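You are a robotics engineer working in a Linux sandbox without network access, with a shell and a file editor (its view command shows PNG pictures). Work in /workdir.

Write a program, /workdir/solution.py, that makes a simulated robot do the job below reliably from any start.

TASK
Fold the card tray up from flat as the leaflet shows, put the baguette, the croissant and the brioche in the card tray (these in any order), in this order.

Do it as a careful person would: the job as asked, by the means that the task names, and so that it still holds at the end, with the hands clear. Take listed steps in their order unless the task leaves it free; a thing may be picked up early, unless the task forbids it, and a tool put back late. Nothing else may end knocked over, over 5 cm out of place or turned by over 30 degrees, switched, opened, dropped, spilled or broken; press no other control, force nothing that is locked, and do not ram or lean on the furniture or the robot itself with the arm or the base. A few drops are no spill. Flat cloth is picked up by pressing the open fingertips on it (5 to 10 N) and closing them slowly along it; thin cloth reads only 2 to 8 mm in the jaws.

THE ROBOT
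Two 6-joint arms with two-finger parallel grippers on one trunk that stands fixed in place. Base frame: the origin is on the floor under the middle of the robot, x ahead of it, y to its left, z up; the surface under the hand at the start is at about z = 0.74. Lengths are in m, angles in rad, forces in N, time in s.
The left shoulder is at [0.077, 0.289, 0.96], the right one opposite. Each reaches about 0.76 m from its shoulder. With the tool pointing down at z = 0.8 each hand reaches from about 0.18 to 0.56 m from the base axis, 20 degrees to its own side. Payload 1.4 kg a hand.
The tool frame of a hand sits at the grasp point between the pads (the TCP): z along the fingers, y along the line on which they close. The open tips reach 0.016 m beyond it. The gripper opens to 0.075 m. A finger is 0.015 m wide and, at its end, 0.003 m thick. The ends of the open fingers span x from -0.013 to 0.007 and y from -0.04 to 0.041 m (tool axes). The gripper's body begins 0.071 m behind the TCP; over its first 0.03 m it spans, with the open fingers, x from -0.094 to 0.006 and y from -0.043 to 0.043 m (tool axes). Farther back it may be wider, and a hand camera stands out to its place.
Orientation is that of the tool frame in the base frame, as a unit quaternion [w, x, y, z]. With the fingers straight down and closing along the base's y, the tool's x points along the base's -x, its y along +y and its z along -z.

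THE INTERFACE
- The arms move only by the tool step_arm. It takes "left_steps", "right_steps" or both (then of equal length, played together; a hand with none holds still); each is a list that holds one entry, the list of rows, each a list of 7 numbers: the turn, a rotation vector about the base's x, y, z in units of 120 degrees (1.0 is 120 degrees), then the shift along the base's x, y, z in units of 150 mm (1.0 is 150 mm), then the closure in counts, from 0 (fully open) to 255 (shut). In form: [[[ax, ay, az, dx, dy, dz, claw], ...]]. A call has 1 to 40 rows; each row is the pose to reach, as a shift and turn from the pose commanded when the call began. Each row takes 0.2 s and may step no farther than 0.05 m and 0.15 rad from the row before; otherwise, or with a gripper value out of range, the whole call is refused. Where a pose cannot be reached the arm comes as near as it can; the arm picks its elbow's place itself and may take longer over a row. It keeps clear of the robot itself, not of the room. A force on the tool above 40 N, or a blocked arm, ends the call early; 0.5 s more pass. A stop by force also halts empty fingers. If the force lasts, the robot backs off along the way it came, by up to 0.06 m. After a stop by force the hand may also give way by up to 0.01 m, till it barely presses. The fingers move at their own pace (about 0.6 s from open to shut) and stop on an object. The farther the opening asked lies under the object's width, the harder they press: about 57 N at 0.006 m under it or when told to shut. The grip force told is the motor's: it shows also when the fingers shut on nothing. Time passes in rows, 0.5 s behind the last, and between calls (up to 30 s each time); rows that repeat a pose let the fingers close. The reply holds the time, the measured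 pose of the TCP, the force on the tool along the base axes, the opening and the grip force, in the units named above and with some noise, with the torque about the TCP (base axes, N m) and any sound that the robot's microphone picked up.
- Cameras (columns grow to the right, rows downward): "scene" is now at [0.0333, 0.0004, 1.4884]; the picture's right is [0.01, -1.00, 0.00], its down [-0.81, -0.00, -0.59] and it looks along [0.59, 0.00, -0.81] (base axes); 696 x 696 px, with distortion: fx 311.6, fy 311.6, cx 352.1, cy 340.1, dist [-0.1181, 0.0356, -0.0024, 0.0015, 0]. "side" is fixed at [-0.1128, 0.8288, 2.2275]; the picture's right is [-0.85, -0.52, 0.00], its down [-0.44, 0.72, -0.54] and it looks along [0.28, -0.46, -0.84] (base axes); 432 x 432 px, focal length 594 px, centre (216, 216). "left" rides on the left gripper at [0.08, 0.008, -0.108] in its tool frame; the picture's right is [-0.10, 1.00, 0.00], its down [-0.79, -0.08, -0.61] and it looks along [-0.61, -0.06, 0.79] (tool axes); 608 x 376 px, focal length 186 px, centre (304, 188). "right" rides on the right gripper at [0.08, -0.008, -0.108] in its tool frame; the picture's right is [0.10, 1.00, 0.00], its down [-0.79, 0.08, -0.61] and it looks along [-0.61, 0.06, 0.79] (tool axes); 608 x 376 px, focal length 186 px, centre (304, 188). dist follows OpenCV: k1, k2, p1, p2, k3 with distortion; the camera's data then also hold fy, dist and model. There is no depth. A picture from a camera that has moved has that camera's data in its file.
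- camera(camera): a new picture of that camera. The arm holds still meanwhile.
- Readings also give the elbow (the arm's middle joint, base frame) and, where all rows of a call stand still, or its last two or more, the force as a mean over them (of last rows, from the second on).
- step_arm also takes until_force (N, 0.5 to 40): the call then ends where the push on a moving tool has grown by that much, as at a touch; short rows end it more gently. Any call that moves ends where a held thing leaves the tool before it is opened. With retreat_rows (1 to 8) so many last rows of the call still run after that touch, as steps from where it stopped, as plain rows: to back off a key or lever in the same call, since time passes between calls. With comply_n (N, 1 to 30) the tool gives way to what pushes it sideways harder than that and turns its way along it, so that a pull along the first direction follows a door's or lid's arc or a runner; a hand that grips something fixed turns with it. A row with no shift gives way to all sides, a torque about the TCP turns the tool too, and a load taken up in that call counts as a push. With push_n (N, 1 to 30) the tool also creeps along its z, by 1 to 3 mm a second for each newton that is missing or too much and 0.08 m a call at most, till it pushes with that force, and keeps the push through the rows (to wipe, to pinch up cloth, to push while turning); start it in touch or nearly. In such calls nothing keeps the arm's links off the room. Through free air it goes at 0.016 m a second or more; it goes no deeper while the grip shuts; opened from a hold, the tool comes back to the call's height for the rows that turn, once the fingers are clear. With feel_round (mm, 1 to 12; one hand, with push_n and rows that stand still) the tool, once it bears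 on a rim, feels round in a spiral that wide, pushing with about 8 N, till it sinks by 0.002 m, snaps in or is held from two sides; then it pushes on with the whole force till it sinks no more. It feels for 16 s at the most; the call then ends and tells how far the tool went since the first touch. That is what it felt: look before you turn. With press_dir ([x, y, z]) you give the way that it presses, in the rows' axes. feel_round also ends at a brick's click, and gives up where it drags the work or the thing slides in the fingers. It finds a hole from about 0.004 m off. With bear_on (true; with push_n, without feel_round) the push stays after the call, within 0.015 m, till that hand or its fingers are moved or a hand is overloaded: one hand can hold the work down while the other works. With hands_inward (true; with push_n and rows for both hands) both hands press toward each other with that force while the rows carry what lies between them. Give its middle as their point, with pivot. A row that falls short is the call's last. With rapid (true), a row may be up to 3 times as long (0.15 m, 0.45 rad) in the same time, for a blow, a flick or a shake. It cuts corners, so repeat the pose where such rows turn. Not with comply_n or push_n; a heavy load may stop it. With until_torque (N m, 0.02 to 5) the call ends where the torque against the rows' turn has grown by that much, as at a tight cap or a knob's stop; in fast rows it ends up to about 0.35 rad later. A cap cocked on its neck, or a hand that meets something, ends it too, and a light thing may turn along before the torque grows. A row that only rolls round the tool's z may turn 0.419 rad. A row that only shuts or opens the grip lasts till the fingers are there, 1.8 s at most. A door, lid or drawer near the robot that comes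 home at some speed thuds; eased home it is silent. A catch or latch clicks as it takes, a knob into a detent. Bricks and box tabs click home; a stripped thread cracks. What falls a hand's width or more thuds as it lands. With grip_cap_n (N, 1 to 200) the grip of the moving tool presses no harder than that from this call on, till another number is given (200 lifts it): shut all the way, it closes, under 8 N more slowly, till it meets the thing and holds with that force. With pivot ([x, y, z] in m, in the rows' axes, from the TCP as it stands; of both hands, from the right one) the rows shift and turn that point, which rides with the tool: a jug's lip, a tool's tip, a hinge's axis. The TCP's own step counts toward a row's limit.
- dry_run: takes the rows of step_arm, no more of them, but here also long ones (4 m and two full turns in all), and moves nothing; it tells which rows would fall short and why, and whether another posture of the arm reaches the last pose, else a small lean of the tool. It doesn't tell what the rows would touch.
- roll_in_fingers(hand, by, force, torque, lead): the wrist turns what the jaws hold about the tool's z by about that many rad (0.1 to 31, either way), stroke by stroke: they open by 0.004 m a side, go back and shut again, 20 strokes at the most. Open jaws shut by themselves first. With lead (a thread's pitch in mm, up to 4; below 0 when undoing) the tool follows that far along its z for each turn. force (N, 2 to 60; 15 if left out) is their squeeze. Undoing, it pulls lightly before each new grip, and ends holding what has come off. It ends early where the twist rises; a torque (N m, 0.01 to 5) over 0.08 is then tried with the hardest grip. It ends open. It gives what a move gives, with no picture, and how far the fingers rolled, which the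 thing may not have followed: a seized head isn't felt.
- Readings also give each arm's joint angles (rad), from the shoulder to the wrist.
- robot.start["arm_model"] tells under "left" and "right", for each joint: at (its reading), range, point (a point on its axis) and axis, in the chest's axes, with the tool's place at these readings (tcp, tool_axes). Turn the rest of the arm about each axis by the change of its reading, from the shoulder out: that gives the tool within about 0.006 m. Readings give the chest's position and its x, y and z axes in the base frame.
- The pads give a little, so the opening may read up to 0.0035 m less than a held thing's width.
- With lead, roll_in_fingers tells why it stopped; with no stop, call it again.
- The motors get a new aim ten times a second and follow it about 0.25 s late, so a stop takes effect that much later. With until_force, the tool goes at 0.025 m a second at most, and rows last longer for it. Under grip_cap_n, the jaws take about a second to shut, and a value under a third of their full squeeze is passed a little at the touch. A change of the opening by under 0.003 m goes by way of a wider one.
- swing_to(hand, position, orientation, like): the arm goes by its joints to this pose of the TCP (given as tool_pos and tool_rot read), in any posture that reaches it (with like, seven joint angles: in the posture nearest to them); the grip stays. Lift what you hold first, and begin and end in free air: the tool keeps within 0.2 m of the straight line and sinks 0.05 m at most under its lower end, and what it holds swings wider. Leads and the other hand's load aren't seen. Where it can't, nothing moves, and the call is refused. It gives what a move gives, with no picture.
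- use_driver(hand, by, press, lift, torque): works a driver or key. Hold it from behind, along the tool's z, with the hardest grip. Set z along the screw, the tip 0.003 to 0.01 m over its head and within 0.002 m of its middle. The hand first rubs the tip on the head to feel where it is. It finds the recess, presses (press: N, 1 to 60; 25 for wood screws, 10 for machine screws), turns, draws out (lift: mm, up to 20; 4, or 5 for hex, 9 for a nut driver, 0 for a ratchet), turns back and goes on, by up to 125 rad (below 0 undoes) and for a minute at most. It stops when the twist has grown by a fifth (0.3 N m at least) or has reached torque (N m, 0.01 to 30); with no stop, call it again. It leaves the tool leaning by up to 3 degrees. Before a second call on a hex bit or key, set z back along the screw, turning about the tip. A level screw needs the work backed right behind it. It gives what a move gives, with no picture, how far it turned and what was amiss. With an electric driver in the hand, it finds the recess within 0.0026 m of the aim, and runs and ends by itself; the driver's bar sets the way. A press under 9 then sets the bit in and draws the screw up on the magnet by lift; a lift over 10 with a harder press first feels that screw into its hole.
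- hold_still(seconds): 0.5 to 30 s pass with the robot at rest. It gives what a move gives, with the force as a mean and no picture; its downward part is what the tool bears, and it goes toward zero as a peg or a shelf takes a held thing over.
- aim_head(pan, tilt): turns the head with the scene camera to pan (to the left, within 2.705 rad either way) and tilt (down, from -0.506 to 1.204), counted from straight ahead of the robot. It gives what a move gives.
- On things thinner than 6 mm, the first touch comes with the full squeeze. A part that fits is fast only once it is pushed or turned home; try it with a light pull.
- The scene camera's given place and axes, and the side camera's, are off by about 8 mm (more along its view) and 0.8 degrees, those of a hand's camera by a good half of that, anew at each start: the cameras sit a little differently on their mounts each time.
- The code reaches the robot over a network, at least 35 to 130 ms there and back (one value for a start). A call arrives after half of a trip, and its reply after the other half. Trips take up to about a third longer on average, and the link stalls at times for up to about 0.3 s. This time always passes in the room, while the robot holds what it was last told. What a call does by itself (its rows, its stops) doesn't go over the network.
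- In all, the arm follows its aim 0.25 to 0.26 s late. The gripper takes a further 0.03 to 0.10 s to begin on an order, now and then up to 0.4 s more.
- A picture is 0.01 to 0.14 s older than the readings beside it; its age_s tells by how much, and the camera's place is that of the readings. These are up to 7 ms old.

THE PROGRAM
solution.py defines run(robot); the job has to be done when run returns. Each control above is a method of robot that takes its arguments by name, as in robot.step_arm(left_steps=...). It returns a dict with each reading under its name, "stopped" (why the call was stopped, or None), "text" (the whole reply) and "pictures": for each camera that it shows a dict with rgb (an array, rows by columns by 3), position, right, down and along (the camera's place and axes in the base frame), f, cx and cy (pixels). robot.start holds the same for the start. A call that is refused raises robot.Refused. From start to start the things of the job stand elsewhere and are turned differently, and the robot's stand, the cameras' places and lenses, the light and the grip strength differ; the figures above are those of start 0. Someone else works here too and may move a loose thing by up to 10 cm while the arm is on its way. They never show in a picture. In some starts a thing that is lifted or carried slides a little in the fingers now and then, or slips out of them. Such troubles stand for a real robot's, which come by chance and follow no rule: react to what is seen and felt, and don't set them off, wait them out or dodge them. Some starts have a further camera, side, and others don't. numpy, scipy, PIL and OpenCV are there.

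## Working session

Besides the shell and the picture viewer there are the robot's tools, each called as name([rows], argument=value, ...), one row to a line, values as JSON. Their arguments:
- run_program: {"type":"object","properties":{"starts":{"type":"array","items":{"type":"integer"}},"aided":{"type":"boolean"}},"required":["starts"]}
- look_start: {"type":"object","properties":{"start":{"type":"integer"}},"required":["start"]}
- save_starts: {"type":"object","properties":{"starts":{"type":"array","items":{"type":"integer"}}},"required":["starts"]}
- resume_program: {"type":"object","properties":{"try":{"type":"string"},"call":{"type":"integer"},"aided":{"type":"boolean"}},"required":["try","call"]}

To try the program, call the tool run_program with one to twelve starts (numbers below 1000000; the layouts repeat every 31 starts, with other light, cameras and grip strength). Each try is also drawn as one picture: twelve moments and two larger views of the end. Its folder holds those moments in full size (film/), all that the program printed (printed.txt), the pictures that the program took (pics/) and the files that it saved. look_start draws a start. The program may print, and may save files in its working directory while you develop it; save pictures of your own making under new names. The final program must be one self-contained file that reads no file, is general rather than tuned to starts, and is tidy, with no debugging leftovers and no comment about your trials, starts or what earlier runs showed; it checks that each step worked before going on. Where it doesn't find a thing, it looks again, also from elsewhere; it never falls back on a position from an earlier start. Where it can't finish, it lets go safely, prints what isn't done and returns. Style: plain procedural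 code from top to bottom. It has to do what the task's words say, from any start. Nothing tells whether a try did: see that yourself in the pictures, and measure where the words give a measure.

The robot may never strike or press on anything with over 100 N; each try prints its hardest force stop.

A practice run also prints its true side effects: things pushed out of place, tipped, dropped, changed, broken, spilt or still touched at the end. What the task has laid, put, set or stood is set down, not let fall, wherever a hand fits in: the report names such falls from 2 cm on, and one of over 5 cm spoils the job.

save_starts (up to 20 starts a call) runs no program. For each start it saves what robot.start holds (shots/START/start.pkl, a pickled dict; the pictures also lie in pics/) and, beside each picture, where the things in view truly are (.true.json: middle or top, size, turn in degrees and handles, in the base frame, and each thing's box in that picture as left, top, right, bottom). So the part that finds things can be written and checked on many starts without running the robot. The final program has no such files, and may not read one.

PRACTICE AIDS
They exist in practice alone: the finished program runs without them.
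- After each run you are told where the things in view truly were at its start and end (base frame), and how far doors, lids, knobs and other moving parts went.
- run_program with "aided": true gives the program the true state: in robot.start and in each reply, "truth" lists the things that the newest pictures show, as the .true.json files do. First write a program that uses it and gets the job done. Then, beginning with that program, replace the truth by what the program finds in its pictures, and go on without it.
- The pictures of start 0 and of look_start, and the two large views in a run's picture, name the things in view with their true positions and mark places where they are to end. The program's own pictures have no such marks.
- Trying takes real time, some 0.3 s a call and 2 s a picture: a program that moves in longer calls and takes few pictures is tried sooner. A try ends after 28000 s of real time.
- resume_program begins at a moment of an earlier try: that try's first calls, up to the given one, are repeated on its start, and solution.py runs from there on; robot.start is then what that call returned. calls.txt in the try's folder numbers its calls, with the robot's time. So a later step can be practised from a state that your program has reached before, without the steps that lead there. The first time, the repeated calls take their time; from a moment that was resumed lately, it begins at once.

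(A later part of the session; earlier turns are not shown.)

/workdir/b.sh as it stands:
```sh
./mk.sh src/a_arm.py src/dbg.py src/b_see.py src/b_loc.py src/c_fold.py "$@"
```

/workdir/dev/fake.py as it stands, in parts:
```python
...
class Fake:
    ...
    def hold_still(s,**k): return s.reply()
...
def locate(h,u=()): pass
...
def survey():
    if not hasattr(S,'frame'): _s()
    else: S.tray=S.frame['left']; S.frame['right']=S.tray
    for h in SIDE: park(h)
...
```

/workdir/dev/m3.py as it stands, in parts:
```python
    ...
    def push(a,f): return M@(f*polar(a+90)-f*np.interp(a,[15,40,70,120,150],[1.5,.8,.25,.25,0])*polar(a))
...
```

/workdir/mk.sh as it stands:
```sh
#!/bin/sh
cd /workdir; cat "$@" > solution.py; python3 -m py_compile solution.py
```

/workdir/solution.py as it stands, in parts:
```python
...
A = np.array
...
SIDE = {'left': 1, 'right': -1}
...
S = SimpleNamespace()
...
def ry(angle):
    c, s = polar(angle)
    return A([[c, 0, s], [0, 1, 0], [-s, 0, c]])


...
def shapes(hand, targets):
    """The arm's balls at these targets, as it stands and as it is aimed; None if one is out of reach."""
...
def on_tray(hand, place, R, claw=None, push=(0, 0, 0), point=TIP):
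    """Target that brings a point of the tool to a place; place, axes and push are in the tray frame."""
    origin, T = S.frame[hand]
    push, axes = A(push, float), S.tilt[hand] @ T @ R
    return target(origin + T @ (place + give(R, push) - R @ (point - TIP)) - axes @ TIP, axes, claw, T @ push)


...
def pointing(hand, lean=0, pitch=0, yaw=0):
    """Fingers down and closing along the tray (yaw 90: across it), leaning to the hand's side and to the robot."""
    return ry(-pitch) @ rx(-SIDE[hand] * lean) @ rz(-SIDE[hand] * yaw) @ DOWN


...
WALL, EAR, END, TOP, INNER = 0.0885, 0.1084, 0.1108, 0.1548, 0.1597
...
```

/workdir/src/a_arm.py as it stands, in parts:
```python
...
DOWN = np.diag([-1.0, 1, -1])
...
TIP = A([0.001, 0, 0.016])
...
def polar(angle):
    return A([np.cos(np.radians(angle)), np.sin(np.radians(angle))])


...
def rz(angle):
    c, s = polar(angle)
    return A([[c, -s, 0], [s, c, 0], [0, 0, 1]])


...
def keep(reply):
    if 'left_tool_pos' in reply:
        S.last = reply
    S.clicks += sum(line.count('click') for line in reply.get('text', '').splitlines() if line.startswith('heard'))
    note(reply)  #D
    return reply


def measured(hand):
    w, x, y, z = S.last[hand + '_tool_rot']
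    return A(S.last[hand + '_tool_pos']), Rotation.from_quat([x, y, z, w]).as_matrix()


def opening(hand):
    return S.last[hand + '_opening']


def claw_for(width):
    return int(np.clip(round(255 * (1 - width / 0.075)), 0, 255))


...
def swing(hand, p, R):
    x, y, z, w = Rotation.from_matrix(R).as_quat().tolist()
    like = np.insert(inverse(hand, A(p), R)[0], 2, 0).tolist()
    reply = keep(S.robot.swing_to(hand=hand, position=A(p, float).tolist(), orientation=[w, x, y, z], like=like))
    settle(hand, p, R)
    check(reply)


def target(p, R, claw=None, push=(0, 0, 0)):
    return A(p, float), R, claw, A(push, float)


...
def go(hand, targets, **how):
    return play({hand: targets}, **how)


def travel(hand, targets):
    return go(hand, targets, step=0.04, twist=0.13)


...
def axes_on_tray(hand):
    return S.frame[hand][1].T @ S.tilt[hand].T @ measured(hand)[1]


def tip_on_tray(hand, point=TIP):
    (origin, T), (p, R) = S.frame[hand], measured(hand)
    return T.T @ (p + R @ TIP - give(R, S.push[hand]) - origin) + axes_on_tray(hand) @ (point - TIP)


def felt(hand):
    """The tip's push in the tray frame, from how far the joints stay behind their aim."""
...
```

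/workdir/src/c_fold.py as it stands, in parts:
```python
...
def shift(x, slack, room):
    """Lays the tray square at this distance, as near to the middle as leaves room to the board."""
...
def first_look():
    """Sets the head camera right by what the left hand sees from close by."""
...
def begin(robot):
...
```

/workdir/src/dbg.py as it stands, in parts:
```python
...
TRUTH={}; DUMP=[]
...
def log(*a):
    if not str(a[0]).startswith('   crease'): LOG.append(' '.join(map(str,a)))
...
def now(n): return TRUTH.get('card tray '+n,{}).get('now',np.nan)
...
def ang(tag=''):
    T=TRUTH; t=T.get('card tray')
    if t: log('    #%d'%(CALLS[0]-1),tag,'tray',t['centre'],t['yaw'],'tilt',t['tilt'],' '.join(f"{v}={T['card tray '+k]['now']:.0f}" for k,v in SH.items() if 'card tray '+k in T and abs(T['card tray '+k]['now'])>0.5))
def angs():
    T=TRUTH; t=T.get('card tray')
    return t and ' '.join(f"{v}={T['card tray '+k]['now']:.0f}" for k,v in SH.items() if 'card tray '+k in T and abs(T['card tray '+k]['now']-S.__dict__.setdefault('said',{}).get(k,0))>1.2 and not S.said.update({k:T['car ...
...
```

```bash
cd /workdir; for r in runs/060_*; do echo == $r; grep -v "^   fit\|^  locate.*{}\|^calib\|^bias" $r/log.txt | cut -c1-130 | head -70; done
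```

```text
== runs/060_start20
walls 0 0
survey [0.3891 0.1325 0.741 ] 7.5 edge 0.201 board (array([ 0.49  , -0.2875]), -8)
    #3  tray [0.389, 0.123, 0.741] -83.0 tilt 0 
  locate left [0.3898 0.1226 0.7406] [0.3 0.8 3.1]
shift [0.388 0.11 ] [-0.0018 -0.0126] -7.510206959559266
    #10  tray [0.389, 0.123, 0.741] -83.0 tilt 0 
plan -1.11 [ 0.    -0.14   0.001] [ 14. -11.  -6.] [array([0.   , 0.14 , 0.001])]
  locate right [0.3893 0.1228 0.7396] [-1.2 -0.   4.9]
  locate left [0.3877 0.1229 0.7402] [0.6 1.6 2.8]
walls 0 0
survey [0.3876 0.1121 0.741 ] 2.0 edge 0.201 board (array([ 0.49  , -0.2975]), -8)
    #28  tray [0.387, 0.113, 0.741] -88.0 tilt 0 
shift [0.388 0.11 ] [ 0.0004 -0.0021] -1.9961353992064395
    #28  tray [0.387, 0.113, 0.741] -88.0 tilt 0 
plan -1.07 [ 0.015 -0.05   0.001] [45.  0.  0.] [0.03]
  locate right [0.3878 0.1144 0.7385] [ 0.2 -2.   3.7]
hold [ 11.9 -49.5   0.9] [2.6, -2.8, 18.8]
  locate left [0.3856 0.1161 0.7394] [0.  2.  2.4]
   down [64.7  1.5] [ -4.3 -19.1] 69.8 
   meet [43.9  0.2] [-2.4 -3.1] 70.6 
   push [43.  -0.3] [-5.6 -2.9] 70.6 
   tipped [-41.8  52.8] [2.4 4.2] 70.2 
   meet [54.7 -0.4] [-4.6 -5. ] 70.6 
   push [44.1 -0.4] [-6.3 -3.7] 70.6 
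   tipped [-41.4  52.9] [1.6 3.1] 70.2 
   meet [54.4 -0.4] [-5.2 -6.2] 70.6 
   push [44.  -0.5] [-7.1 -5.7] 70.6 
   tipped [-41.7  52.8] [1.7 3.5] 70.2 
   meet [57.3 -0.4] [-6.1 -7.3] 70.6 
   push [42.4 -0.5] [-7.3 -6.5] 70.6 
   tipped [-42.   53.3] [1.9 3.5] 70.2 
   meet [43.6 -0.3] [-1.9 -0.3] 70.2 
   push [43.4  0.2] [-5.8 -2. ] 70.6 
   tipped [-41.7  53.8] [1.6 3.2] 70.2 
   meet [43.8 -0.3] [-3.1 -4.2] 70.2 
   push [43.4 -0.8] [-6.4 -4.7] 70.6 
   tipped [-41.1  53.3] [1.6 3.1] 70.2 
   meet [55.3 -0.9] [-5.2 -6.5] 70.6 
   push [43.2 -0.3] [-7.  -5.8] 70.6 
   tipped [-42.1  52.9] [2.5 4.6] 70.2 
   meet [56.9 -0.5] [-6.2 -8. ] 70.6 
   push [43.  -0.2] [-7.8 -7.5] 70.6 
   tipped [-43.1  53.5] [2.  3.4] 70.2 
TROUBLE a long wall does not come off the table
== runs/060_start24
walls 0 0
survey [0.518  0.2031 0.741 ] -20.4 edge 0.346 board (array([ 0.545 , -0.2625]), -19)
    #3  tray [0.517, 0.196, 0.741] 70.0 tilt 0 
  locate left [0.5178 0.196  0.7411] [ 0.1 -1.3 -1.5]
shift [0.3911 0.11  ] [-0.1267 -0.086 ] 20.381050683311297
    #10  tray [0.517, 0.196, 0.741] 70.0 tilt 0 
plan -1.36 [ 0.    -0.14   0.001] [17. -7. 22.] [array([0.   , 0.14 , 0.001])]
  locate right [0.5136 0.2118 0.7458] [ 1.9 -4.   2.4]
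  locate left [0.5183 0.1952 0.7406] [ 1.  -1.  -1.5]
walls 0 0
survey [0.3951 0.124  0.741 ] -2.1 edge 0.349 board (array([ 0.5475, -0.27  ]), -19)
    #28  tray [0.393, 0.124, 0.741] 88.0 tilt 0 
shift [0.3911 0.11  ] [-0.004 -0.014] 2.1339787369547025
    #28  tray [0.393, 0.124, 0.741] 88.0 tilt 0 
plan -1.12 [ 0.015 -0.07   0.001] [25.  0.  0.] [0.03]
  locate right [0.3868 0.1375 0.7445] [ 2.  -4.4  2.3]
hold [  8.1 -71.7  -3.1] [6.3, 0.1, 19.5]
  locate left [0.3925 0.1233 0.7399] [ 1.1 -0.5 -1.7]
   down [64.7 -1.6] [ -4.9 -21.1] 69.1 
   meet [42.4 -5.6] [-1.6 -0.6] 69.8 
   push [42.1 -5.7] [-5.7 -3.6] 69.9 
   tipped [-43.7  48.4] [2.  3.6] 69.4 
   meet [38.5 -5.4] [-1.4 -0.7] 69.8 
   push [37.8 -5.4] [-5.  -2.3] 69.9 
   tipped [-43.3  47.1] [2.7 4.9] 69.4 
   meet [38.3 -6. ] [-2.1 -1.9] 69.8 
   push [37.8 -5.8] [-5.7 -3.6] 69.9 
   tipped [-43.4  48.6] [1.8 3.2] 69.4 B=1
   meet [39.6 -5.8] [-3.1 -3.9] 69.8 
   push [39.3 -6.3] [-6.  -3.4] 70.1 B=-0
   tipped [-43.6  49.2] [1.8 2.9] 69.4 B=1
   meet [41.4 -5.4] [-1.4 -0.4] 69.8 
   push [40.8 -4.4] [-5.4 -2.8] 69.9 
   tipped [-45.4  49.5] [2.  3.3] 69.4 
   meet [42.4 -6.4] [-2.2 -1.3] 69.8 B=-0
   push [41.9 -6.4] [-5.6 -2.7] 69.9 
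   tipped [-43.7  49.1] [1.6 3. ] 69.4 B=1
   meet [42.8 -6.5] [-2.3 -1.5] 69.8 
   push [42.3 -6.3] [-6.3 -3.8] 70.1 
   tipped [ 5.6 33.8] [-7.6 -2.3] 69.8 B=76
   meet [38.6 -5.4] [-3.  -3.9] 69.4 B=42
   push [19.3 -2.6] [-3.5 -2.5] 69.8 B=53
   tipped [19.3 -2.6] [-3.5 -2.5] 69.8 
TROUBLE a long wall does not come off the table
== runs/060_start9
walls 0 0
survey [0.4267 0.1845 0.741 ] -6.3 edge 0.249 board (array([ 0.445 , -0.1925]), 21)
    #3  tray [0.427, 0.175, 0.741] -96.0 tilt 0 
  locate left [0.4271 0.179  0.7346] [ 1.9  5.5 -0.3]
shift [0.367 0.145] [-0.0601 -0.034 ] 6.252478355856867
    #10  tray [0.427, 0.175, 0.741] -96.0 tilt 0 
plan -1.11 [ 0.    -0.14   0.001] [15. -9.  8.] [array([0.   , 0.14 , 0.001])]
  locate right [0.4238 0.186  0.7457] [ 1.8 -1.4 -1.9]
  locate left [0.4258 0.1721 0.7391] [ 0.6  5.9 -0.7]
walls 0 0
survey [0.3703 0.1478 0.741 ] -1.6 edge 0.251 board (array([ 0.445 , -0.1975]), 21)
    #28  tray [0.37, 0.144, 0.741] -92.0 tilt 0 
shift [0.367 0.145] [-0.0033 -0.0028] 1.5829852435157534
    #28  tray [0.37, 0.144, 0.741] -92.0 tilt 0 
plan -1.13 [ 0.015 -0.07   0.001] [25.  0.  0.] [0.03]
  locate right [0.3659 0.155  0.7467] [ 1.6 -1.  -1.7]
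hold [  7.9 -74.   -2.7] [6.0, -0.5, 20.4]
  locate left [0.3685 0.1405 0.7369] [ 0.   5.7 -0.8]
   down [61.4 -3.8] [ -2.  -13.9] 69.6 
   meet [41.5 -6. ] [-1.3  1.7] 70.3 
   push [40.9 -4.8] [-6. -3.] 70.3 F=2
   tipped [26.9 26.2] [-9.3 -0. ] 70.7 F=48
   meet [38.   2.2] [-1.1  1. ] 70.3 F=21
   push [37.4  2.7] [-5.2 -1.5] 70.3 
   up [-2.3 27.3] [-6.6  0.4] 70.3 F=100
   stand [-27.7  35.5] [0.5 1.8] 40.3 F=59
   4 [-34.9  36.7] [0.3 1. ] 22.4 
   4 [-35.8  14.3] [-0.4 -0.5] 11.2 
   held [-36.7  14.5] [-0.4 -0.4] 11.2 
walls 58 0
survey [0.3706 0.1488 0.741 ] -3.3 edge 0.251 board (array([ 0.445 , -0.1975]), 21)
    #59  tray [0.371, 0.145, 0.741] -93.0 tilt 0 F=59
shift [0.388 0.15 ] [0.0174 0.0012] 3.318763122459408
    #59  tray [0.371, 0.145, 0.741] -93.0 tilt 0 F=59
plan -1.11 [ 0.    -0.14   0.001] [ 15. -10.   5.] [array([0.   , 0.14 , 0.001])]
  locate right [0.3698 0.1541 0.7457] [ 1.9 -1.  -2.1]
  locate left [0.3695 0.1419 0.7393] [ 0.5  6.  -0.8]
walls 68 0
survey [0.3894 0.1404 0.741 ] -3.0 edge 0.244 board (array([ 0.4375, -0.195 ]), 22)
    #71  tray [0.407, 0.146, 0.741] -93.0 tilt 0 F=58
shift [0.388 0.16 ] [-0.0014  0.0196] 2.980842702005695
    #71  tray [0.407, 0.146, 0.741] -93.0 tilt 0 F=58
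plan -1.11 [ 0.    -0.14   0.001] [ 15. -10.   4.] [array([0.   , 0.14 , 0.001])]
  locate right [0.4053 0.1551 0.7458] [ 1.6 -1.1 -1.9]
  locate left [0.3814 0.14   0.7516] [ 2.6  4.1 -0.7]
walls 68 0
survey [0.3879 0.1659 0.741 ] 0.2 edge 0.244 board (array([ 0.4375, -0.195 ]), 22)
    #83  tray [0.405, 0.172, 0.741] -90.0 tilt 0 F=58
shift [0.388 0.16 ] [ 0.0001 -0.0059] -0.22872123165629252
    #83  tray [0.405, 0.172, 0.741] -90.0 tilt 0 F=58
plan -1.03 [-0.035 -0.07   0.001] [35.  0.  0.] [0.01]
  locate right [0.3826 0.183  0.7493] [ 1.5 -3.  -1.3]
hold [-37.2 -74.9  -0.6] [0.9, 0.2, 18.3]
  locate left [0.4011 0.1681 0.7398] [ 0.4  4.9 -0.9]
   down [51.1  0.5] [ 0.3 -5.3] 70.0 
   meet [46.4 -1.9] [-2.8  0.7] 70.3 
   push [45.8 -2. ] [-6.1  1.6] 70.3 
   tipped [-35.9  11.5] [0.6 2. ] 70.0 
   meet [46.9 -1.8] [-3.2  0.2] 70.0 
   push [45.1 -2. ] [-6.3  0.7] 70.3 
   tipped [-35.3  11.9] [0.5 1.8] 70.0 
   meet [47.3 -1.6] [-3.9  0.4] 69.6 
   push [44. -2.] [-7.   0.3] 70.3 
   tipped [-34.4  10.5] [0.5 2. ] 70.0 
   meet [47.4 -1.8] [-4.1 -1.2] 69.6 
   push [45.  -1.7] [-7.2 -1.7] 70.3 
   tipped [-36.8  13.2] [0.4 1.5] 70.0 
   meet [46.1 -1.8] [-2.7  0.9] 70.3 
   push [44.9 -2.2] [-5.8  1.5] 70.3 
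   tipped [-35.8  12.8] [0.5 1.6] 70.0 
```

```bash
cd /workdir; sed -n '/^def raise_wall/,/^def fold_ears/p;/^def meet_edge/,/^def raise/p' runs/057_start8/solution.py | head -120; cat dev/map.py | head -40
```

```text
def meet_edge(hand, aim, tip, correct, edge, press):
    """Brings the tip sideways against a panel's edge at (d, z); whether it met the edge there."""
    d, z = edge
    go(hand, [aim(d + 0.016, z + 0.006)], least=3)
    go(hand, [aim(d + 0.011, z + 0.002, 0, -press / 2), aim(d + 0.005, z, -press / 2, -press), aim(d, z, -2.5 - press / 2, -press)], ramp=0.6, least=2)
    S.st('meet')
    go(hand, [aim(d, z, -6 - press / 2, -press)], ramp=1.2)
    S.st('push')
    return -0.008 < tip()[0] - d < 0.008


def raise_wall(a, aim, tip, correct):
def raise_wall(a, aim, tip, correct):
    """Pushes a long wall's edge toward its crease, so that friction holds it, and carries it up past upright."""
    def edge(angle, push_out, push_up):
        return aim(*(HEIGHT * polar(angle) - [0, below]), push_out, push_up)

    def carry(angle, extra):
        push = np.interp(angle, [25, 35, 55], [11.5, 10.5, 8])
        return edge(angle, -push, extra + max((7.5 - push * polar(angle)[1]) / polar(angle)[0], -1))

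    def lift():
        go('left', [edge(start + angle, *push) for angle, *push in rise if start + angle < 40])
        extra, last = 0, 0
        for _ in range(9):
            S.st('up')
            d, z = tip() + [0, below]
            angle = bearing(d, z)
            if np.hypot(d, z) < HEIGHT - 0.012 or angle > 100 and last < 35:
                return False
            if angle > 60:
                return True
            extra, last = extra + (angle < last + 5), angle
            go('left', [carry(angle + 6, extra), carry(angle + 12, extra)])

    start = S.angle['wall', a] if S.angle['wall', a] > 12 else 0
    below = 0.009 if start or S.tray[0][0] + a * (WALL + HEIGHT) < S.edge else 0.001
    rise = (1, -7.5, 0), (3, -9, 2), (7, -10.5, 3.5), (13, -11.5, 4.5), (20, -11.5, 4.5), (27, -11.5, 4.5)
    where_edge = HEIGHT * polar(start) - [0, below - 0.001]
    if below < 0.005:
        feel_table('left', aim, tip, correct, HEIGHT + 0.012)
        if meet_edge('left', aim, tip, correct, where_edge, 1):
            go('left', [edge(*step) for step in rise + ((30, -11.5, 4.5), (20, -8, 2), (10, -3, 0))] + [aim(HEIGHT + 0.012, 0.008)], ramp=6)
            S.st('ratchet')
    for attempt in range(4):
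        if meet_edge('left', aim, tip, correct, where_edge, 1 + attempt * (below < 0.005)):
            correct(0.7 * (tip()[0] - where_edge[0] - 0.2 * below), 0)
            if lift():
                break
        go('left', [aim(tip()[0], 0.06), aim(HEIGHT + 0.016, 0.06)])
    else:
        raise Trouble('a long wall does not come up')
    go('left', [edge(75, -6.5, 0), edge(88, -6, -1)])
    for k in range(3):
        S.st('stand')
        if tip()[0] < -0.011:
            break
        go('left', [aim(-0.006 * (k + 1), 0.042 - below - 0.002 * k, -6, -1)])
    d, z = tip()
    S.goal['left'] = measured('left')[0], S.goal['left'][1]
    go('left', [aim(d + 0.008, z, -2.5, 0), aim(0.03, 0.05), aim(0.03, 0.065), aim(0.05, 0.06)])
    S.angle['wall', a] = 55


def crease_wall(a, aim, tip):
    """Presses a leaning long wall far over and holds it there, so that it springs back to upright."""
    def face(angle, push, radius):
        return aim(*(radius * polar(angle) + 0.001 * polar(angle - 90)), *(push * polar(angle + 90 + 0.8 * push)))

    go('left', [aim(0.05, 0.025)])
    go('left', [aim(0.033, 0.025), aim(0.022, 0.028, -1.5), aim(0.01, 0.033, -3), aim(0, 0.035, -4.3)], ramp=1.5)
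    push, radius, last = 4.5, 0.034, 0
    for _ in range(14):
        S.st(round(push))  #D
        angle = bearing(*tip())
        radius = np.clip(radius + 0.7 * (0.034 - np.hypot(*tip())), 0.024, 0.05)
        push, last = push + 3 * (angle < last + 6), angle
        if push > 20 or angle > 152:
            break
        go('left', [face(min(angle + 14, 150), push, radius)], ramp=1.5, least=2)
    keep(S.robot.hold_still(seconds=6))
    S.st('held')  #D
    go('left', [face(*step, 0.032) for step in ((140, 4), (130, 2.5), (115, 1.5), (90, 0))] + [aim(0.018, 0.03), aim(0.018, 0.08)])
    S.angle['wall', a] = 85


def fold_wall(a):
    S.standing.add(('wall', a))
    work = []
    for lean, pitch, u in product((10, 20, 25), (0, 10), (0.09, 0.07, 0.05, 0.03, 0.01)):
        R = pointing('left', lean, pitch, 90)
        aim = stroke('left', 0, a, WALL, u, R)[0]
        work.append((u * 10 + abs(lean - 20) / 100 + pitch / 20, (u, R), [aim(*step) for step in (
            (0.055, 0.05), (0.06, 0), (0.04, 0.01, -11, 4), (0, 0.033, -7, 0), (-0.023, 0.023, -5, -5), (-0.025, 0.015, -6, -9))]))
    places = [(-u * 10 + v * 5, (-a * v, u)) for u in (0.01, -0.01, -0.03, -0.05) for v in (0.015, 0.035)]
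    grip, (u, R) = plan('left', holds('right', places, (a * 5, 0, -19)), work)
    aside('left')
    hold('right', *grip)
    aim, tip, correct = stroke('left', 0, a, WALL, u, R)
    travel('left', [on_tray('left', A([a * 0.09, 0.18, 0.09]), R, 255)])
    locate('left')
    travel('left', [aim(0.05, 0.075)])
    if S.angle['wall', a] < 45:
        raise_wall(a, aim, tip, correct)
    crease_wall(a, aim, tip)
    aside('left')
    lift_off(['right'])
    locate('right'); ang()


def fold_ears(hand):
# where the stages can be planned
import sys,time; exec(open('/workdir/solution.py').read())
from multiprocessing import Pool
class Done(Exception): pass
def log(*a):
    if a[0]=='plan': raise Done(a[1])
def stage(k,x,y,yaw):
    S.tilt={h:np.eye(3) for h in SIDE}; S.tray=(A([x,y,.741]),rz(yaw)); S.frame={h:S.tray for h in SIDE}; S.board=(A([2,2.]),0); S.edge=.2
    S.angle = {crease[0]: 0 for _, creases in PANELS.values() for crease in creases}
    S.standing=set([('wall',-1)]*(k>0)+[('wall',1)]*(k>1)+[('ears',1)]*(k>2)+[('ears',-1)]*(k>3))
    try: [lambda:fold_wall(-1),lambda:fold_wall(1),lambda:fold_ears('left'),lambda:fold_ears('right'),lambda:fold_end('right'),lambda:fold_end('left')][k]()
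    except Done as e: return '%3.1f'%min(9.9,-e.args[0])
    except Trouble: return ' - '
def row(a): return '  '.join(' '.join(stage(k,a[0],y,a[1]) for k in KS) +' |' for y in YS)
KS=list(map(int,sys.argv[1])); YS=eval(sys.argv[2]); XS=eval(sys.argv[3]); YAWS=eval(sys.argv[4])
J=[(x,yaw) for yaw in YAWS for x in XS]
print('y',YS)
for j,r in zip(J,Pool(2).imap(row,J)): print('%.2f %3d'%j,r)
```

```bash
cd /workdir; cat > dev/pin.py <<'E'
import sys; sys.path.insert(0,'/workdir')
from solution import *
import solution as so
S.tilt={h:np.eye(3) for h in SIDE}; S.standing=set(); S.board=(A([2,2.]),0)
for x,y in ((0.388,0.11),(0.36,0.11),(0.388,0.2),(0.41,0.15)):
  S.frame={h:(A([x,y,0.741]),np.eye(3)) for h in SIDE}
  print('tray',x,y)
  for a in (-1,1):
   for hand in SIDE:
    for b in (1,-1):
      res=[]
      for yaw in (90,-90):
        for lean in (-30,-15,0,15,30,45):
          best=-1
          for th in range(0,71,5):
            Q=ry(-a*th)
            c=A([a*WALL,b*0.172,0.001])
            t=on_tray(hand,c+Q@[a*0.02,0,0],Q@pointing(hand,lean,0,yaw))
            if shapes(hand,[t]) is None: break
            best=th
          res.append(best)
      print(' a',a,hand,'b',b,res)
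E
python3 dev/pin.py
```

```text
tray 0.388 0.11
 a -1 left b 1 [30, 50, 50, 50, 50, -1, 45, 50, 50, 50, 30, -1]
 a -1 left b -1 [-1, -1, -1, -1, 55, -1, -1, -1, -1, -1, -1, -1]
 a -1 right b 1 [-1, -1, -1, -1, -1, -1, -1, -1, -1, -1, -1, -1]
 a -1 right b -1 [-1, -1, 40, 50, 55, -1, -1, -1, -1, -1, -1, -1]
 a 1 left b 1 [30, 55, 65, 60, 60, -1, 60, 60, 60, 55, 30, -1]
 a 1 left b -1 [-1, -1, -1, -1, 60, -1, -1, -1, -1, -1, -1, -1]
 a 1 right b 1 [-1, -1, -1, -1, -1, -1, -1, -1, -1, -1, -1, -1]
 a 1 right b -1 [-1, -1, -1, 65, 60, -1, -1, -1, 15, 55, 30, -1]
tray 0.36 0.11
 a -1 left b 1 [30, 55, 55, 55, 55, -1, 50, 55, 55, 55, 30, -1]
 a -1 left b -1 [-1, -1, -1, -1, 60, -1, -1, -1, -1, -1, -1, -1]
 a -1 right b 1 [-1, -1, -1, -1, -1, -1, -1, -1, -1, -1, -1, -1]
 a -1 right b -1 [-1, -1, 45, 55, 60, -1, -1, -1, -1, -1, -1, -1]
 a 1 left b 1 [30, 55, 60, 60, 60, -1, 60, 60, 60, 55, 30, -1]
 a 1 left b -1 [-1, -1, -1, -1, 60, -1, -1, -1, -1, -1, -1, -1]
 a 1 right b 1 [-1, -1, -1, -1, -1, -1, -1, -1, -1, -1, -1, -1]
 a 1 right b -1 [-1, -1, 65, 65, 60, -1, -1, -1, 0, 55, 30, -1]
tray 0.388 0.2
 a -1 left b 1 [30, 55, 50, 50, -1, -1, 50, 50, 50, 45, 30, -1]
 a -1 left b -1 [-1, -1, 35, 45, 55, -1, -1, -1, -1, -1, -1, -1]
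 a -1 right b 1 [-1, -1, -1, -1, -1, -1, -1, -1, -1, -1, -1, -1]
 a -1 right b -1 [-1, -1, -1, 45, 55, -1, -1, -1, -1, -1, -1, -1]
 a 1 left b 1 [30, 55, 60, 65, 60, -1, 60, 60, 65, 55, 30, -1]
 a 1 left b -1 [-1, -1, -1, 65, 60, -1, -1, -1, -1, 55, 30, -1]
 a 1 right b 1 [-1, -1, -1, -1, -1, -1, -1, -1, -1, -1, -1, -1]
 a 1 right b -1 [-1, -1, -1, -1, 60, -1, -1, -1, -1, -1, -1, -1]
tray 0.41 0.15
 a -1 left b 1 [30, 50, 45, 45, 45, -1, 45, 45, 45, 45, 30, -1]
 a -1 left b -1 [-1, -1, -1, 40, 50, -1, -1, -1, -1, -1, -1, -1]
 a -1 right b 1 [-1, -1, -1, -1, -1, -1, -1, -1, -1, -1, -1, -1]
 a -1 right b -1 [-1, -1, 35, 40, 50, -1, -1, -1, -1, -1, -1, -1]
 a 1 left b 1 [30, 55, 65, 65, 60, -1, 60, 65, 65, 55, 30, -1]
 a 1 left b -1 [-1, -1, -1, -1, 60, -1, -1, -1, -1, -1, -1, -1]
 a 1 right b 1 [-1, -1, -1, -1, -1, -1, -1, -1, -1, -1, -1, -1]
 a 1 right b -1 [-1, -1, -1, -1, 60, -1, -1, -1, -1, 55, 30, -1]
```

```bash
cd /workdir; cat > src/m_w.py <<'E'
def wall_test(a, variant):
    hand='left'
    R0=pointing(hand,0,0,90)
    def pose(u,d,z,w,roll,claw=None,push=0,inward=0):
        Q=ry(-a*roll)
        return on_tray(hand,A([a*(WALL+d),u,z])+Q@[a*w/2,0,0],Q@R0,claw,(-a*inward,0,-push))
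    def st(tag):
        w=opening(hand); Rm=axes_on_tray(hand); s=np.sign(a*Rm[0,1])
        pts=[tip_on_tray(hand,TIP+[0,k*s*w/2,0]) for k in (-1,1)]
        log('  ',tag,[(round((a*p[0]-WALL)*1000,1),round(p[2]*1000,1)) for p in pts],'w',round(w*1000,1),'roll',round(np.degrees(np.arctan2(a*Rm[0,2],-Rm[2,2])),1),felt(hand).round(0),S.last['left_gripper_force'],angs())
    def safe(*x,**k):
        try: go(hand,*x,**k)
        except Trouble as e: log('  stop',e)
    for it in range(5):
        ear=variant=='A' and it==0
        u=0.174 if ear else 0.09
        d=0.0 if ear else -0.003
        r0=0 if ear else -3 if it==0 else 0
        w=0.05 if ear else 0.056
        z=0 if ear else 0.001
        travel(hand,[pose(u,d,0.08,w,r0,claw_for(w))])
        locate(hand); ang(variant)
        go(hand,[pose(u,d,0.03,w,r0,claw_for(w)),pose(u,d,0.008,w,r0)],least=2)
        go(hand,[pose(u,d,z,w,r0,push=4)],least=3); st('touch')
        N=8 if ear else 22
        go(hand,[pose(u,d,z,w,r0,push=N)]); st('press')
        S.goal[hand]=measured(hand)[0],S.goal[hand][1]
        if ear:
            safe([target(*S.goal[hand],255,S.push[hand])],least=12,grip_cap_n=7); st('soft')
            safe([target(*S.goal[hand],255,S.push[hand])],least=4,grip_cap_n=200); st('shut')
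            d=0.0025
        else:
            safe([target(*S.goal[hand],255,S.push[hand])],least=8,grip_cap_n=12 if it<2 else 30); st('shut')
            d=-0.001
        w=opening(hand)
        if w<0.01 and it>0: break
        if w>0.01:
            for roll in (8,20,35,50):
                safe([pose(u,d,z,w,roll,255,N if roll<30 else N*0.7)],least=3); st(roll)
                if opening(hand)<0.01: break
        roll=50 if w>0.01 else 0
        safe([pose(u,d,z,w,roll*0.5,255,5)]); 
        safe([pose(u,d-0.003,z+0.004,0.06,roll*0.4,claw_for(0.06))],least=4,grip_cap_n=200); st('open')
        go(hand,[pose(u,-0.003,0.04,0.06,0)])
    if opening(hand)<0.01:
        safe([pose(u,-0.003,0.004,0.012,0,claw_for(0.012))],least=3,grip_cap_n=200)
        def face(angle,claw,push=3):
            c,s=polar(angle)
            return pose(u,0.024*c+0.001*-s,0.024*s+0.001*c,0,angle-90,claw,push)
        safe([face(90,claw_for(0.012),0)],least=3); st('regrip')
        safe([face(90,255,0)],least=3); st('grip')
        for angle in (110,130,140,148):
            safe([face(angle,255)],least=3); st(angle)
        keep(S.robot.hold_still(seconds=6)); st('held')
        safe([face(k,255,1) for k in (135,120,105,88)]); st('back')
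        safe([face(88,claw_for(0.03),0)],least=3); st('open')
    go(hand,[pose(0.09,-0.015,0.09,0.03,0)]); st('up')
    S.angle['wall',a]=max(now('front wall' if (a<0)==(abs(TRUTH['card tray']['yaw']+90)<60) else 'back wall'),0)
    S.standing.add(('wall',a))

def main(robot):
    begin(robot)
    for hand in SIDE: swing(hand, A([0.2, SIDE[hand] * 0.5, 0.92]), rz(SIDE[hand] * 30) @ DOWN)
    survey(); first_look()
    odd = S.edge < 0.225
    shift(max(0.395, S.edge + 0.14), 0.012, 0.018)
    for a, variant in zip((-1, 1), 'AB' if odd else 'BA'):
        log('WALL', a, variant)
        wall_test(a, variant); survey()
E
./b.sh src/m_w.py && echo ok
```

```text
ok
```

run_program(starts=[20,1], aided=true)

```text
start 20: the program ran to its end; ended at 206 s after 129 calls; force stops 0; side effects: none; picture: runs/061_start20/film.png
truly, at the start (base frame, m): card tray middle [0.389, 0.123, 0.741], turned -83.0 degrees; baguette middle [0.581, -0.311, 0.77], turned 173.0 degrees; card tray inside top [0.393, 0.123, 0.742], turned -83.0 degrees; croissant middle [0.407, -0.291, 0.771], turned 173.0 degrees; brioche middle [0.499, -0.271, 0.78], turned 173.0 degrees; card tray front wall middle [0.279, 0.109, 0.741], turned to 0.0 degrees (shut 90.0, open 0.0); card tray right front ear middle [0.3, -0.038, 0.741], turned to 0.0 degrees (shut 90.0, open 0.0); wooden bread board middle [0.494, -0.301, 0.746], turned 173.0 degrees; card tray right outer wall middle [0.406, -0.009, 0.741], turned to 0.0 degrees (shut 90.0, open 0.0); card tray right wall top middle [0.409, -0.033, 0.741], turned to 0.0 degrees (shut 90.0, open 0.0); card tray right inner wall middle [0.412, -0.057, 0.741], turned to 0.0 degrees (shut 90.0, open 0.0); card tray left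 front ear middle [0.262, 0.256, 0.741], turned to 0.0 degrees (shut 90.0, open 0.0); card tray left outer wall middle [0.372, 0.255, 0.741], turned to 0.0 degrees (shut 90.0, open 0.0); card tray left wall top middle [0.369, 0.279, 0.741], turned to 0.0 degrees (shut 90.0, open 0.0); card tray back wall middle [0.499, 0.137, 0.741], turned to 0.0 degrees (shut 90.0, open 0.0); card tray right back ear middle [0.516, -0.01, 0.741], turned to 0.0 degrees (shut 90.0, open 0.0)
truly, at the end (base frame, m): card tray middle [0.425, 0.119, 0.741], turned -83.0 degrees; baguette middle [0.581, -0.311, 0.77], turned 173.0 degrees; card tray inside top [0.429, 0.119, 0.742], turned -83.0 degrees; croissant middle [0.407, -0.291, 0.771], turned 173.0 degrees; brioche middle [0.499, -0.271, 0.78], turned 173.0 degrees; card tray left front ear middle [0.298, 0.252, 0.741], turned to 0.0 degrees (shut 90.0, open 0.0); card tray left inner wall middle [0.402, 0.299, 0.741], turned to -0.0 degrees (shut 90.0, open 0.0); card tray left wall top middle [0.405, 0.275, 0.741], turned to 0.2 degrees (shut 90.0, open 0.0); card tray left outer wall middle [0.408, 0.251, 0.741], turned to 0.2 degrees (shut 90.0, open 0.0); wooden bread board middle [0.494, -0.301, 0.746], turned 173.0 degrees; card tray left back ear middle [0.503, 0.278, 0.76], turned to 0.3 degrees (shut 90.0, open 0.0); card tray front wall middle [0.315, 0.105, 0.741], turned to 0.1 degrees (shut 90.0, open 0.0)
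truly, parts that move: card tray front wall turns from 90 (shut) to 0 (open) degrees: 0 at the start, -0.2 to 0.8 on the way, 0.1 at the end; card tray right front ear turns from 90 (shut) to 0 (open) degrees: 0 at the start, 0 to 0.2 on the way, 0.1 at the end; card tray right outer wall turns from 90 (shut) to 0 (open) degrees: 0 at the start, -0.1 to 0.4 on the way, 0.3 at the end; card tray right wall top turns from 90 (shut) to 0 (open) degrees: 0 at the start, 0 to 0.4 on the way, 0.3 at the end; card tray right inner wall turns from 90 (shut) to 0 (open) degrees: 0 at the start, 0 to 0 on the way, -0 at the end; card tray left front ear turns from 90 (shut) to 0 (open) degrees: 0 at the start, -0.1 to 2.3 on the way, 0 at the end; card tray left outer wall turns from 90 (shut) to 0 (open) degrees: 0 at the start, 0 to 0.5 on the way, 0.2 at the end; card tray left wall top turns from 90 (shut) to 0 (open) degrees: 0 at the start, 0 to 0.2 on the way, 0.2 at the end

start 1: the program ran to its end; ended at 140 s after 93 calls; force stops 0; side effects: none; picture: runs/061_start1/film.png
truly, at the start (base frame, m): card tray middle [0.413, 0.098, 0.741], turned -84.0 degrees; baguette middle [0.496, -0.276, 0.77], turned -59.0 degrees; card tray inside top [0.417, 0.098, 0.742], turned -84.0 degrees; croissant middle [0.587, -0.426, 0.771], turned -59.0 degrees; brioche middle [0.515, -0.365, 0.78], turned -59.0 degrees; card tray front wall middle [0.303, 0.086, 0.741], turned to 0.0 degrees (shut 90.0, open 0.0); card tray right front ear middle [0.32, -0.061, 0.741], turned to 0.0 degrees (shut 90.0, open 0.0); card tray right outer wall middle [0.427, -0.035, 0.741], turned to 0.0 degrees (shut 90.0, open 0.0); card tray right wall top middle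 [0.43, -0.059, 0.741], turned to 0.0 degrees (shut 90.0, open 0.0); card tray right inner wall middle [0.432, -0.083, 0.741], turned to 0.0 degrees (shut 90.0, open 0.0); card tray left front ear middle [0.289, 0.233, 0.741], turned to 0.0 degrees (shut 90.0, open 0.0); card tray left outer wall middle [0.4, 0.23, 0.741], turned to 0.0 degrees (shut 90.0, open 0.0); card tray left wall top middle [0.397, 0.254, 0.741], turned to 0.0 degrees (shut 90.0, open 0.0); card tray back wall middle [0.523, 0.109, 0.741], turned to 0.0 degrees (shut 90.0, open 0.0); card tray right back ear middle [0.537, -0.038, 0.741], turned to 0.0 degrees (shut 90.0, open 0.0); card tray left inner wall middle [0.394, 0.278, 0.741], turned to 0.0 degrees (shut 90.0, open 0.0)
truly, at the end (base frame, m): card tray middle [0.393, 0.118, 0.741], turned -87.0 degrees; baguette middle [0.496, -0.276, 0.77], turned -59.0 degrees; card tray inside top [0.397, 0.118, 0.742], turned -87.0 degrees; croissant middle [0.587, -0.426, 0.771], turned -59.0 degrees; brioche middle [0.515, -0.365, 0.78], turned -59.0 degrees; card tray left back ear middle [0.493, 0.272, 0.741], turned to 0.4 degrees (shut 90.0, open 0.0); card tray left inner wall middle [0.382, 0.298, 0.742], turned to -0.0 degrees (shut 90.0, open 0.0); card tray left wall top middle [0.383, 0.275, 0.741], turned to 0.3 degrees (shut 90.0, open 0.0); card tray left outer wall middle [0.385, 0.25, 0.741], turned to 0.4 degrees (shut 90.0, open 0.0); card tray back wall middle [0.503, 0.124, 0.741], turned to 0.1 degrees (shut 90.0, open 0.0); card tray left front ear middle [0.285, 0.259, 0.759], turned to 0.3 degrees (shut 90.0, open 0.0); card tray front wall middle [0.293, 0.111, 0.76], turned to 58.2 degrees (shut 90.0, open 0.0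); card tray right back ear middle [0.511, -0.024, 0.741], turned to 0.0 degrees (shut 90.0, open 0.0); card tray leaflet middle [0.735, 0.046, 0.873], turned -101.0 degrees; card tray right outer wall middle [0.401, -0.015, 0.741], turned to 0.1 degrees (shut 90.0, open 0.0); card tray right wall top middle [0.403, -0.039, 0.741], turned to 0.3 degrees (shut 90.0, open 0.0)
truly, parts that move: card tray front wall turns from 90 (shut) to 0 (open) degrees: 0 at the start, 0 to 114.6 on the way, 58.2 at the end; card tray right front ear turns from 90 (shut) to 0 (open) degrees: 0 at the start, 0 to 0.3 on the way, 0 at the end; card tray right outer wall turns from 90 (shut) to 0 (open) degrees: 0 at the start, -0.1 to 0.4 on the way, 0.1 at the end; card tray right wall top turns from 90 (shut) to 0 (open) degrees: 0 at the start, 0 to 0.4 on the way, 0.3 at the end; card tray right inner wall turns from 90 (shut) to 0 (open) degrees: 0 at the start, 0 to 0 on the way, -0 at the end; card tray left front ear turns from 90 (shut) to 0 (open) degrees: 0 at the start, 0 to 0.6 on the way, 0.3 at the end; card tray left outer wall turns from 90 (shut) to 0 (open) degrees: 0 at the start, -0.1 to 0.4 on the way, 0.4 at the end; card tray left wall top turns from 90 (shut) to 0 (open) degrees: 0 at the start, 0 to 0.4 on the way, 0.3 at the end
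TROUBLE the tray is not where it was
```

```bash
cd /workdir; for r in runs/061_*; do echo == $r; sed -n '/^WALL/,$p' $r/log.txt | grep -v "^   fit\|^  locate\|^calib\|^bias\|^    #" | sed 's/np.float64//g; s/[][(),]//g' | cut -c1-110 | awk '/WALL/{n=0} {n++} n<=50' ; done
```

```text
== runs/061_start1
WALL -1 B
   touch 0.1 -0.0 55.4 -2.7 w 55.4 roll -2.7  1.  1. -5. 0.0 
   press 1.1 0.5 56.4 -2.3 w 55.4 roll -2.9   1.   1. -23. 0.0 
   shut 1.7 0.4 49.0 -3.3 w 47.4 roll -4.5  -1.  -1. -20. 7.4 
   8 3.1 1.7 32.8 5.5 w 29.9 roll 7.3  -1.  -1. -20. 0.1 
   20 4.7 3.4 14.3 6.4 w 10.0 roll 17.5  -1.  -1. -18. 0.1 
   35 5.1 4.9 5.1 4.9 w 0.0 roll 32.0  -1.  -1. -11. 36.7 
   open 0.7 4.0 56.3 25.2 w 59.5 roll 20.9  1. -0.  1. 0.0 
   touch 0.4 0.2 55.8 0.5 w 55.4 roll 0.3  0.  0. -4. 0.2 
   press 1.5 0.8 56.8 1.3 w 55.3 roll 0.4   0.   0. -25. 0.1 
   shut 1.7 1.0 48.4 -0.2 w 46.7 roll -1.6  -1.  -1. -17. 15.7 
   8 2.3 2.1 32.3 5.9 w 30.3 roll 7.3  -1.  -1. -20. 0.0 
   20 4.1 3.5 13.6 6.6 w 10.0 roll 17.8  -1.  -1. -18. 0.1 
   35 4.6 5.3 4.6 5.3 w 0.0 roll 31.7  -2.  -1. -11. 34.8 
   open 0.5 3.9 56.1 25.1 w 59.5 roll 20.8  1. -0.  1. 0.1 
   touch -0.3 1.0 55.1 1.0 w 55.4 roll -0.0  0.  1. -5. 0.1 
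   press 0.9 1.4 56.2 1.7 w 55.3 roll 0.3   0.   0. -27. 0.1 
   shut 9.6 1.8 44.6 1.1 w 35.0 roll -1.1  -1.  -1. -17. 26.2 F=2
   8 9.6 4.3 43.9 10.3 w 34.8 roll 9.9   0.   0. -24. 26.2 F=12
   20 9.1 7.4 41.4 20.4 w 34.8 roll 22.1   0.   0. -23. 27.9 F=24
   35 9.2 7.0 18.1 13.4 w 10.9 roll 35.6   0.  -0. -13. 0.1 F=7
   50 9.0 8.4 9.0 8.4 w 0.0 roll 49.4   1.  -0. -12. 17.8 
   open 5.2 5.1 61.2 27.4 w 60.2 roll 21.7  1. -0. -0. 0.1 F=10
   touch 2.3 -1.4 58.6 -1.0 w 56.3 roll 0.4  0.  1. -5. 0.0 
   press 3.2 -0.7 59.1 0.2 w 55.9 roll 1.0   0.   0. -25. 0.1 
   shut 9.9 0.2 46.3 -0.7 w 36.4 roll -1.4  -0.  -0. -15. 27.7 F=12
   8 10.2 2.8 45.1 9.1 w 35.4 roll 10.3   0.   0. -23. 28.0 F=24
   20 9.3 5.5 42.0 19.0 w 35.4 roll 22.4   1.  -0. -22. 26.9 F=36
   35 10.6 13.9 33.1 31.3 w 28.4 roll 37.6   0.  -0. -17. 23.7 F=54
   50 7.3 21.1 22.1 40.0 w 24.0 roll 51.9  -1.  -0. -18. 24.9 F=72
   open -0.8 3.0 55.7 24.5 w 60.4 roll 20.8  1. -0.  1. 0.1 F=34
   touch -0.4 3.5 55.7 3.9 w 56.1 roll 0.4   1.   1. -11. 0.2 
   press 1.5 3.5 57.3 4.3 w 55.8 roll 0.8   2.   2. -29. 0.0 
   shut 5.3 4.3 16.5 3.4 w 11.2 roll -4.9  -2.  -1. -16. 4.1 F=74
   8 7.3 5.5 8.8 5.7 w 1.5 roll 9.1   0.   1. -25. 28.0 F=100
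   open 6.4 7.4 61.7 30.0 w 59.8 roll 22.2  2.  1. -2. 0.1 F=58
   up -33.5 89.2 26.5 88.3 w 60.0 roll -0.9 -1.  0.  4. 0.1 
walls 57 0
survey 0.3942 0.1185 0.741  2.7 edge 0.251 board array 0.53 -0.35 -60
WALL 1 A
TROUBLE the tray is not where it was
== runs/061_start20
WALL -1 A
   touch 4.9 -1.8 54.9 -1.0 w 50.0 roll 0.9  1.  1. -7. 0.0 
   press 4.4 -1.3 54.1 -0.5 w 49.7 roll 0.9  1.  1. -8. 0.1 
   soft 29.7 -1.2 29.7 -1.2 w 0.0 roll -0.6 -0. -0. -1. 15.1 
   shut 29.8 -1.5 29.8 -1.5 w 0.0 roll 0.4  0.  1. -6. 14.9 
   open 1.2 2.9 61.7 3.3 w 60.5 roll 0.4  0. -0.  1. 0.1 
   touch 1.5 -2.0 57.7 -1.4 w 56.2 roll 0.6  0.  1. -4. 0.0 
   press 2.9 -1.8 58.7 -1.0 w 55.8 roll 0.8   1.   1. -22. 0.0 
   shut 3.8 -1.5 47.0 -3.1 w 43.2 roll -2.0  -1.  -0. -15. 10.9 
   8 4.7 -1.0 26.5 1.9 w 22.0 roll 7.4  -1.  -1. -17. 0.1 
   20 5.7 0.3 5.7 0.3 w 0.0 roll 17.2  -1.  -1. -15. 2.4 
   open -1.4 2.8 55.3 23.9 w 60.5 roll 20.5  1. -0.  1. 0.2 
   touch 1.1 -1.5 57.3 -0.8 w 56.2 roll 0.8  0.  1. -5. 0.0 
   press 2.2 -1.3 58.0 -0.5 w 55.8 roll 0.8   1.   2. -23. 0.1 
   shut 31.7 -0.4 39.6 -0.4 w 7.9 roll 0.3   1.   0. -17. 5.7 LFe=2
   regrip -6.8 22.9 5.1 23.0 w 11.9 roll 0.3 0. 0. 1. 0.1 
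   grip -0.8 23.0 -0.8 23.0 w 0.0 roll -0.3  0.  0. -0. 38.5 
   110 -13.9 16.2 -13.9 16.2 w 0.0 roll 18.7 -1.  0. -0. 38.7 
   130 -25.2 6.5 -25.2 6.5 w 0.0 roll 37.4 -1.  0.  1. 38.7 
  NOTE left hand out of reach approached as far as the arm can: row 2 row 2: joint 4 at its end 1 is at the sh
  stop a pose is out of reach
   140 -23.7 5.9 -23.7 5.9 w 0.0 roll 41.6 0. 0. 0. 38.8 
  NOTE left hand out of reach approached as far as the arm can: row 1 row 1: joint 4 at its end 1 is at the sh
  stop a pose is out of reach
   148 -21.3 6.3 -21.3 6.3 w 0.0 roll 42.3 0. 0. 0. 38.8 
   held -21.5 6.2 -21.5 6.2 w 0.0 roll 42.3 0. 0. 0. 39.3 
  NOTE left hand out of reach approached as far as the arm can: row 1 row 1: joint 4 at its end 1 is at the sh
  stop a pose is out of reach
   back -21.5 6.2 -21.5 6.2 w 0.0 roll 42.3 0. 0. 0. 38.5 
   open -4.9 19.4 25.0 19.8 w 29.9 roll 0.8  1. -1.  6. 0.1 LFe=1
   up -12.6 86.9 17.3 87.3 w 29.9 roll 0.9 -0. -0.  4. 0.0 
walls 2 0
survey 0.4226 0.1305 0.741  1.3 edge 0.201 board array 0.49   -0.2975 -8
WALL 1 B
   touch -7.3 3.0 48.4 -1.2 w 55.8 roll -4.3  1. -0. -5. 0.2 
   press -8.3 2.0 46.9 -2.5 w 55.4 roll -4.7   2.   0. -22. 0.1 
   shut 0.2 0.2 41.2 -2.0 w 41.0 roll -3.1   1.  -0. -18. 11.8 
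   8 -0.7 -1.6 20.8 0.6 w 21.6 roll 5.9   0.  -0. -17. 0.1 
   20 -0.6 -1.4 -0.6 -1.4 w 0.0 roll 15.8   1.  -0. -16. 0.7 
   open -7.7 3.5 49.4 23.4 w 60.5 roll 19.2  0.  0. -0. 0.0 
   touch -9.1 1.0 47.1 -0.3 w 56.2 roll -1.3  1.  0. -4. 0.1 
   press -13.1 -1.3 43.1 -3.8 w 56.2 roll -2.5   1.   1. -22. 0.2 
   shut -12.1 -0.5 40.5 -1.2 w 52.6 roll -0.8   1.   0. -18. 12.3 B=1
   8 -8.0 -0.1 -7.3 -0.1 w 0.7 roll 1.3   3.   1. -20. 4.5 
   open -7.8 3.2 49.1 22.6 w 60.1 roll 18.8  0.  0. -0. 0.1 
   touch -9.5 0.5 46.7 -1.0 w 56.2 roll -1.5  1.  0. -5. 0.0 
   press -13.2 -1.6 42.9 -4.1 w 56.2 roll -2.6   1.   1. -22. 0.1 
   shut -3.5 -0.7 37.2 -0.8 w 40.7 roll -0.2   1.   0. -19. 29.4 B=5
   8 -4.9 -1.5 35.6 3.3 w 40.7 roll 6.7   0.   0. -16. 29.4 B=12
   20 -6.1 -2.1 32.6 10.7 w 40.7 roll 18.2  -1.  -0. -14. 29.4 B=24
   35 5.0 7.2 28.1 23.7 w 28.4 roll 35.7 -3. -0. -9. 24.5 B=42
   50 2.8 8.2 20.2 29.7 w 27.7 roll 51.1  -1.   1. -14. 26.3 B=57
  NOTE stopped in row 4 left hand: the held thing left the tool; the commanded pose is now the measured one
  stop stopped in row 4 left hand: the held thing left the tool; the commanded pose is now the measured one
   open 8.6 10.8 63.2 35.3 w 59.8 roll 24.2 -4.  1. -1. 0.0 B=19
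   touch -3.1 0.2 52.7 1.4 w 55.8 roll 1.2 -1.  0. -6. 0.0 
   press -6.3 -1.7 49.5 -1.4 w 55.8 roll 0.3  -0.   0. -22. 0.1 
   shut 3.8 0.3 38.7 0.7 w 34.9 roll 0.7  -0.   0. -20. 23.4 B=24
   8 6.9 4.3 35.6 9.6 w 29.2 roll 10.5  -1.   0. -18. 29.6 B=38
   20 4.3 4.9 30.6 15.6 w 28.4 roll 22.2  -2.   0. -18. 26.5 B=50
   35 6.2 11.7 25.4 26.9 w 24.5 roll 38.4  -2.   0. -14. 27.3 B=70
   50 2.1 11.8 16.0 30.7 w 23.4 roll 53.7   1.   1. -19. 27.4 B=87
   open 2.2 8.1 58.0 31.5 w 60.5 roll 22.8 -2.  0. -2. 0.1 B=61
   touch -4.0 23.2 52.1 24.5 w 56.2 roll 1.4   2.   1. -14. 0.8 
   press -9.6 17.7 46.6 17.5 w 56.2 roll -0.2   2.   0. -30. 0.0 
   shut -3.7 22.9 24.7 22.8 w 28.4 roll -0.1   1.   0. -22. 27.6 B=97
   8 10.9 21.2 21.1 23.1 w 10.4 roll 10.7   2.  -0. -25. 7.3 B=104
   20 17.5 20.3 18.7 20.9 w 1.4 roll 23.5   1.  -0. -23. 26.9 B=116
   open 22.0 23.6 74.9 50.6 w 59.4 roll 27.1 -2. -0. -7. 0.0 B=65
   up -27.4 88.6 32.4 90.2 w 59.8 roll 1.5 -2. -0.  1. 0.0 
walls -1 66
survey 0.4257 0.1185 0.741  7.5 edge 0.201 board array 0.49   -0.2975 -8
```

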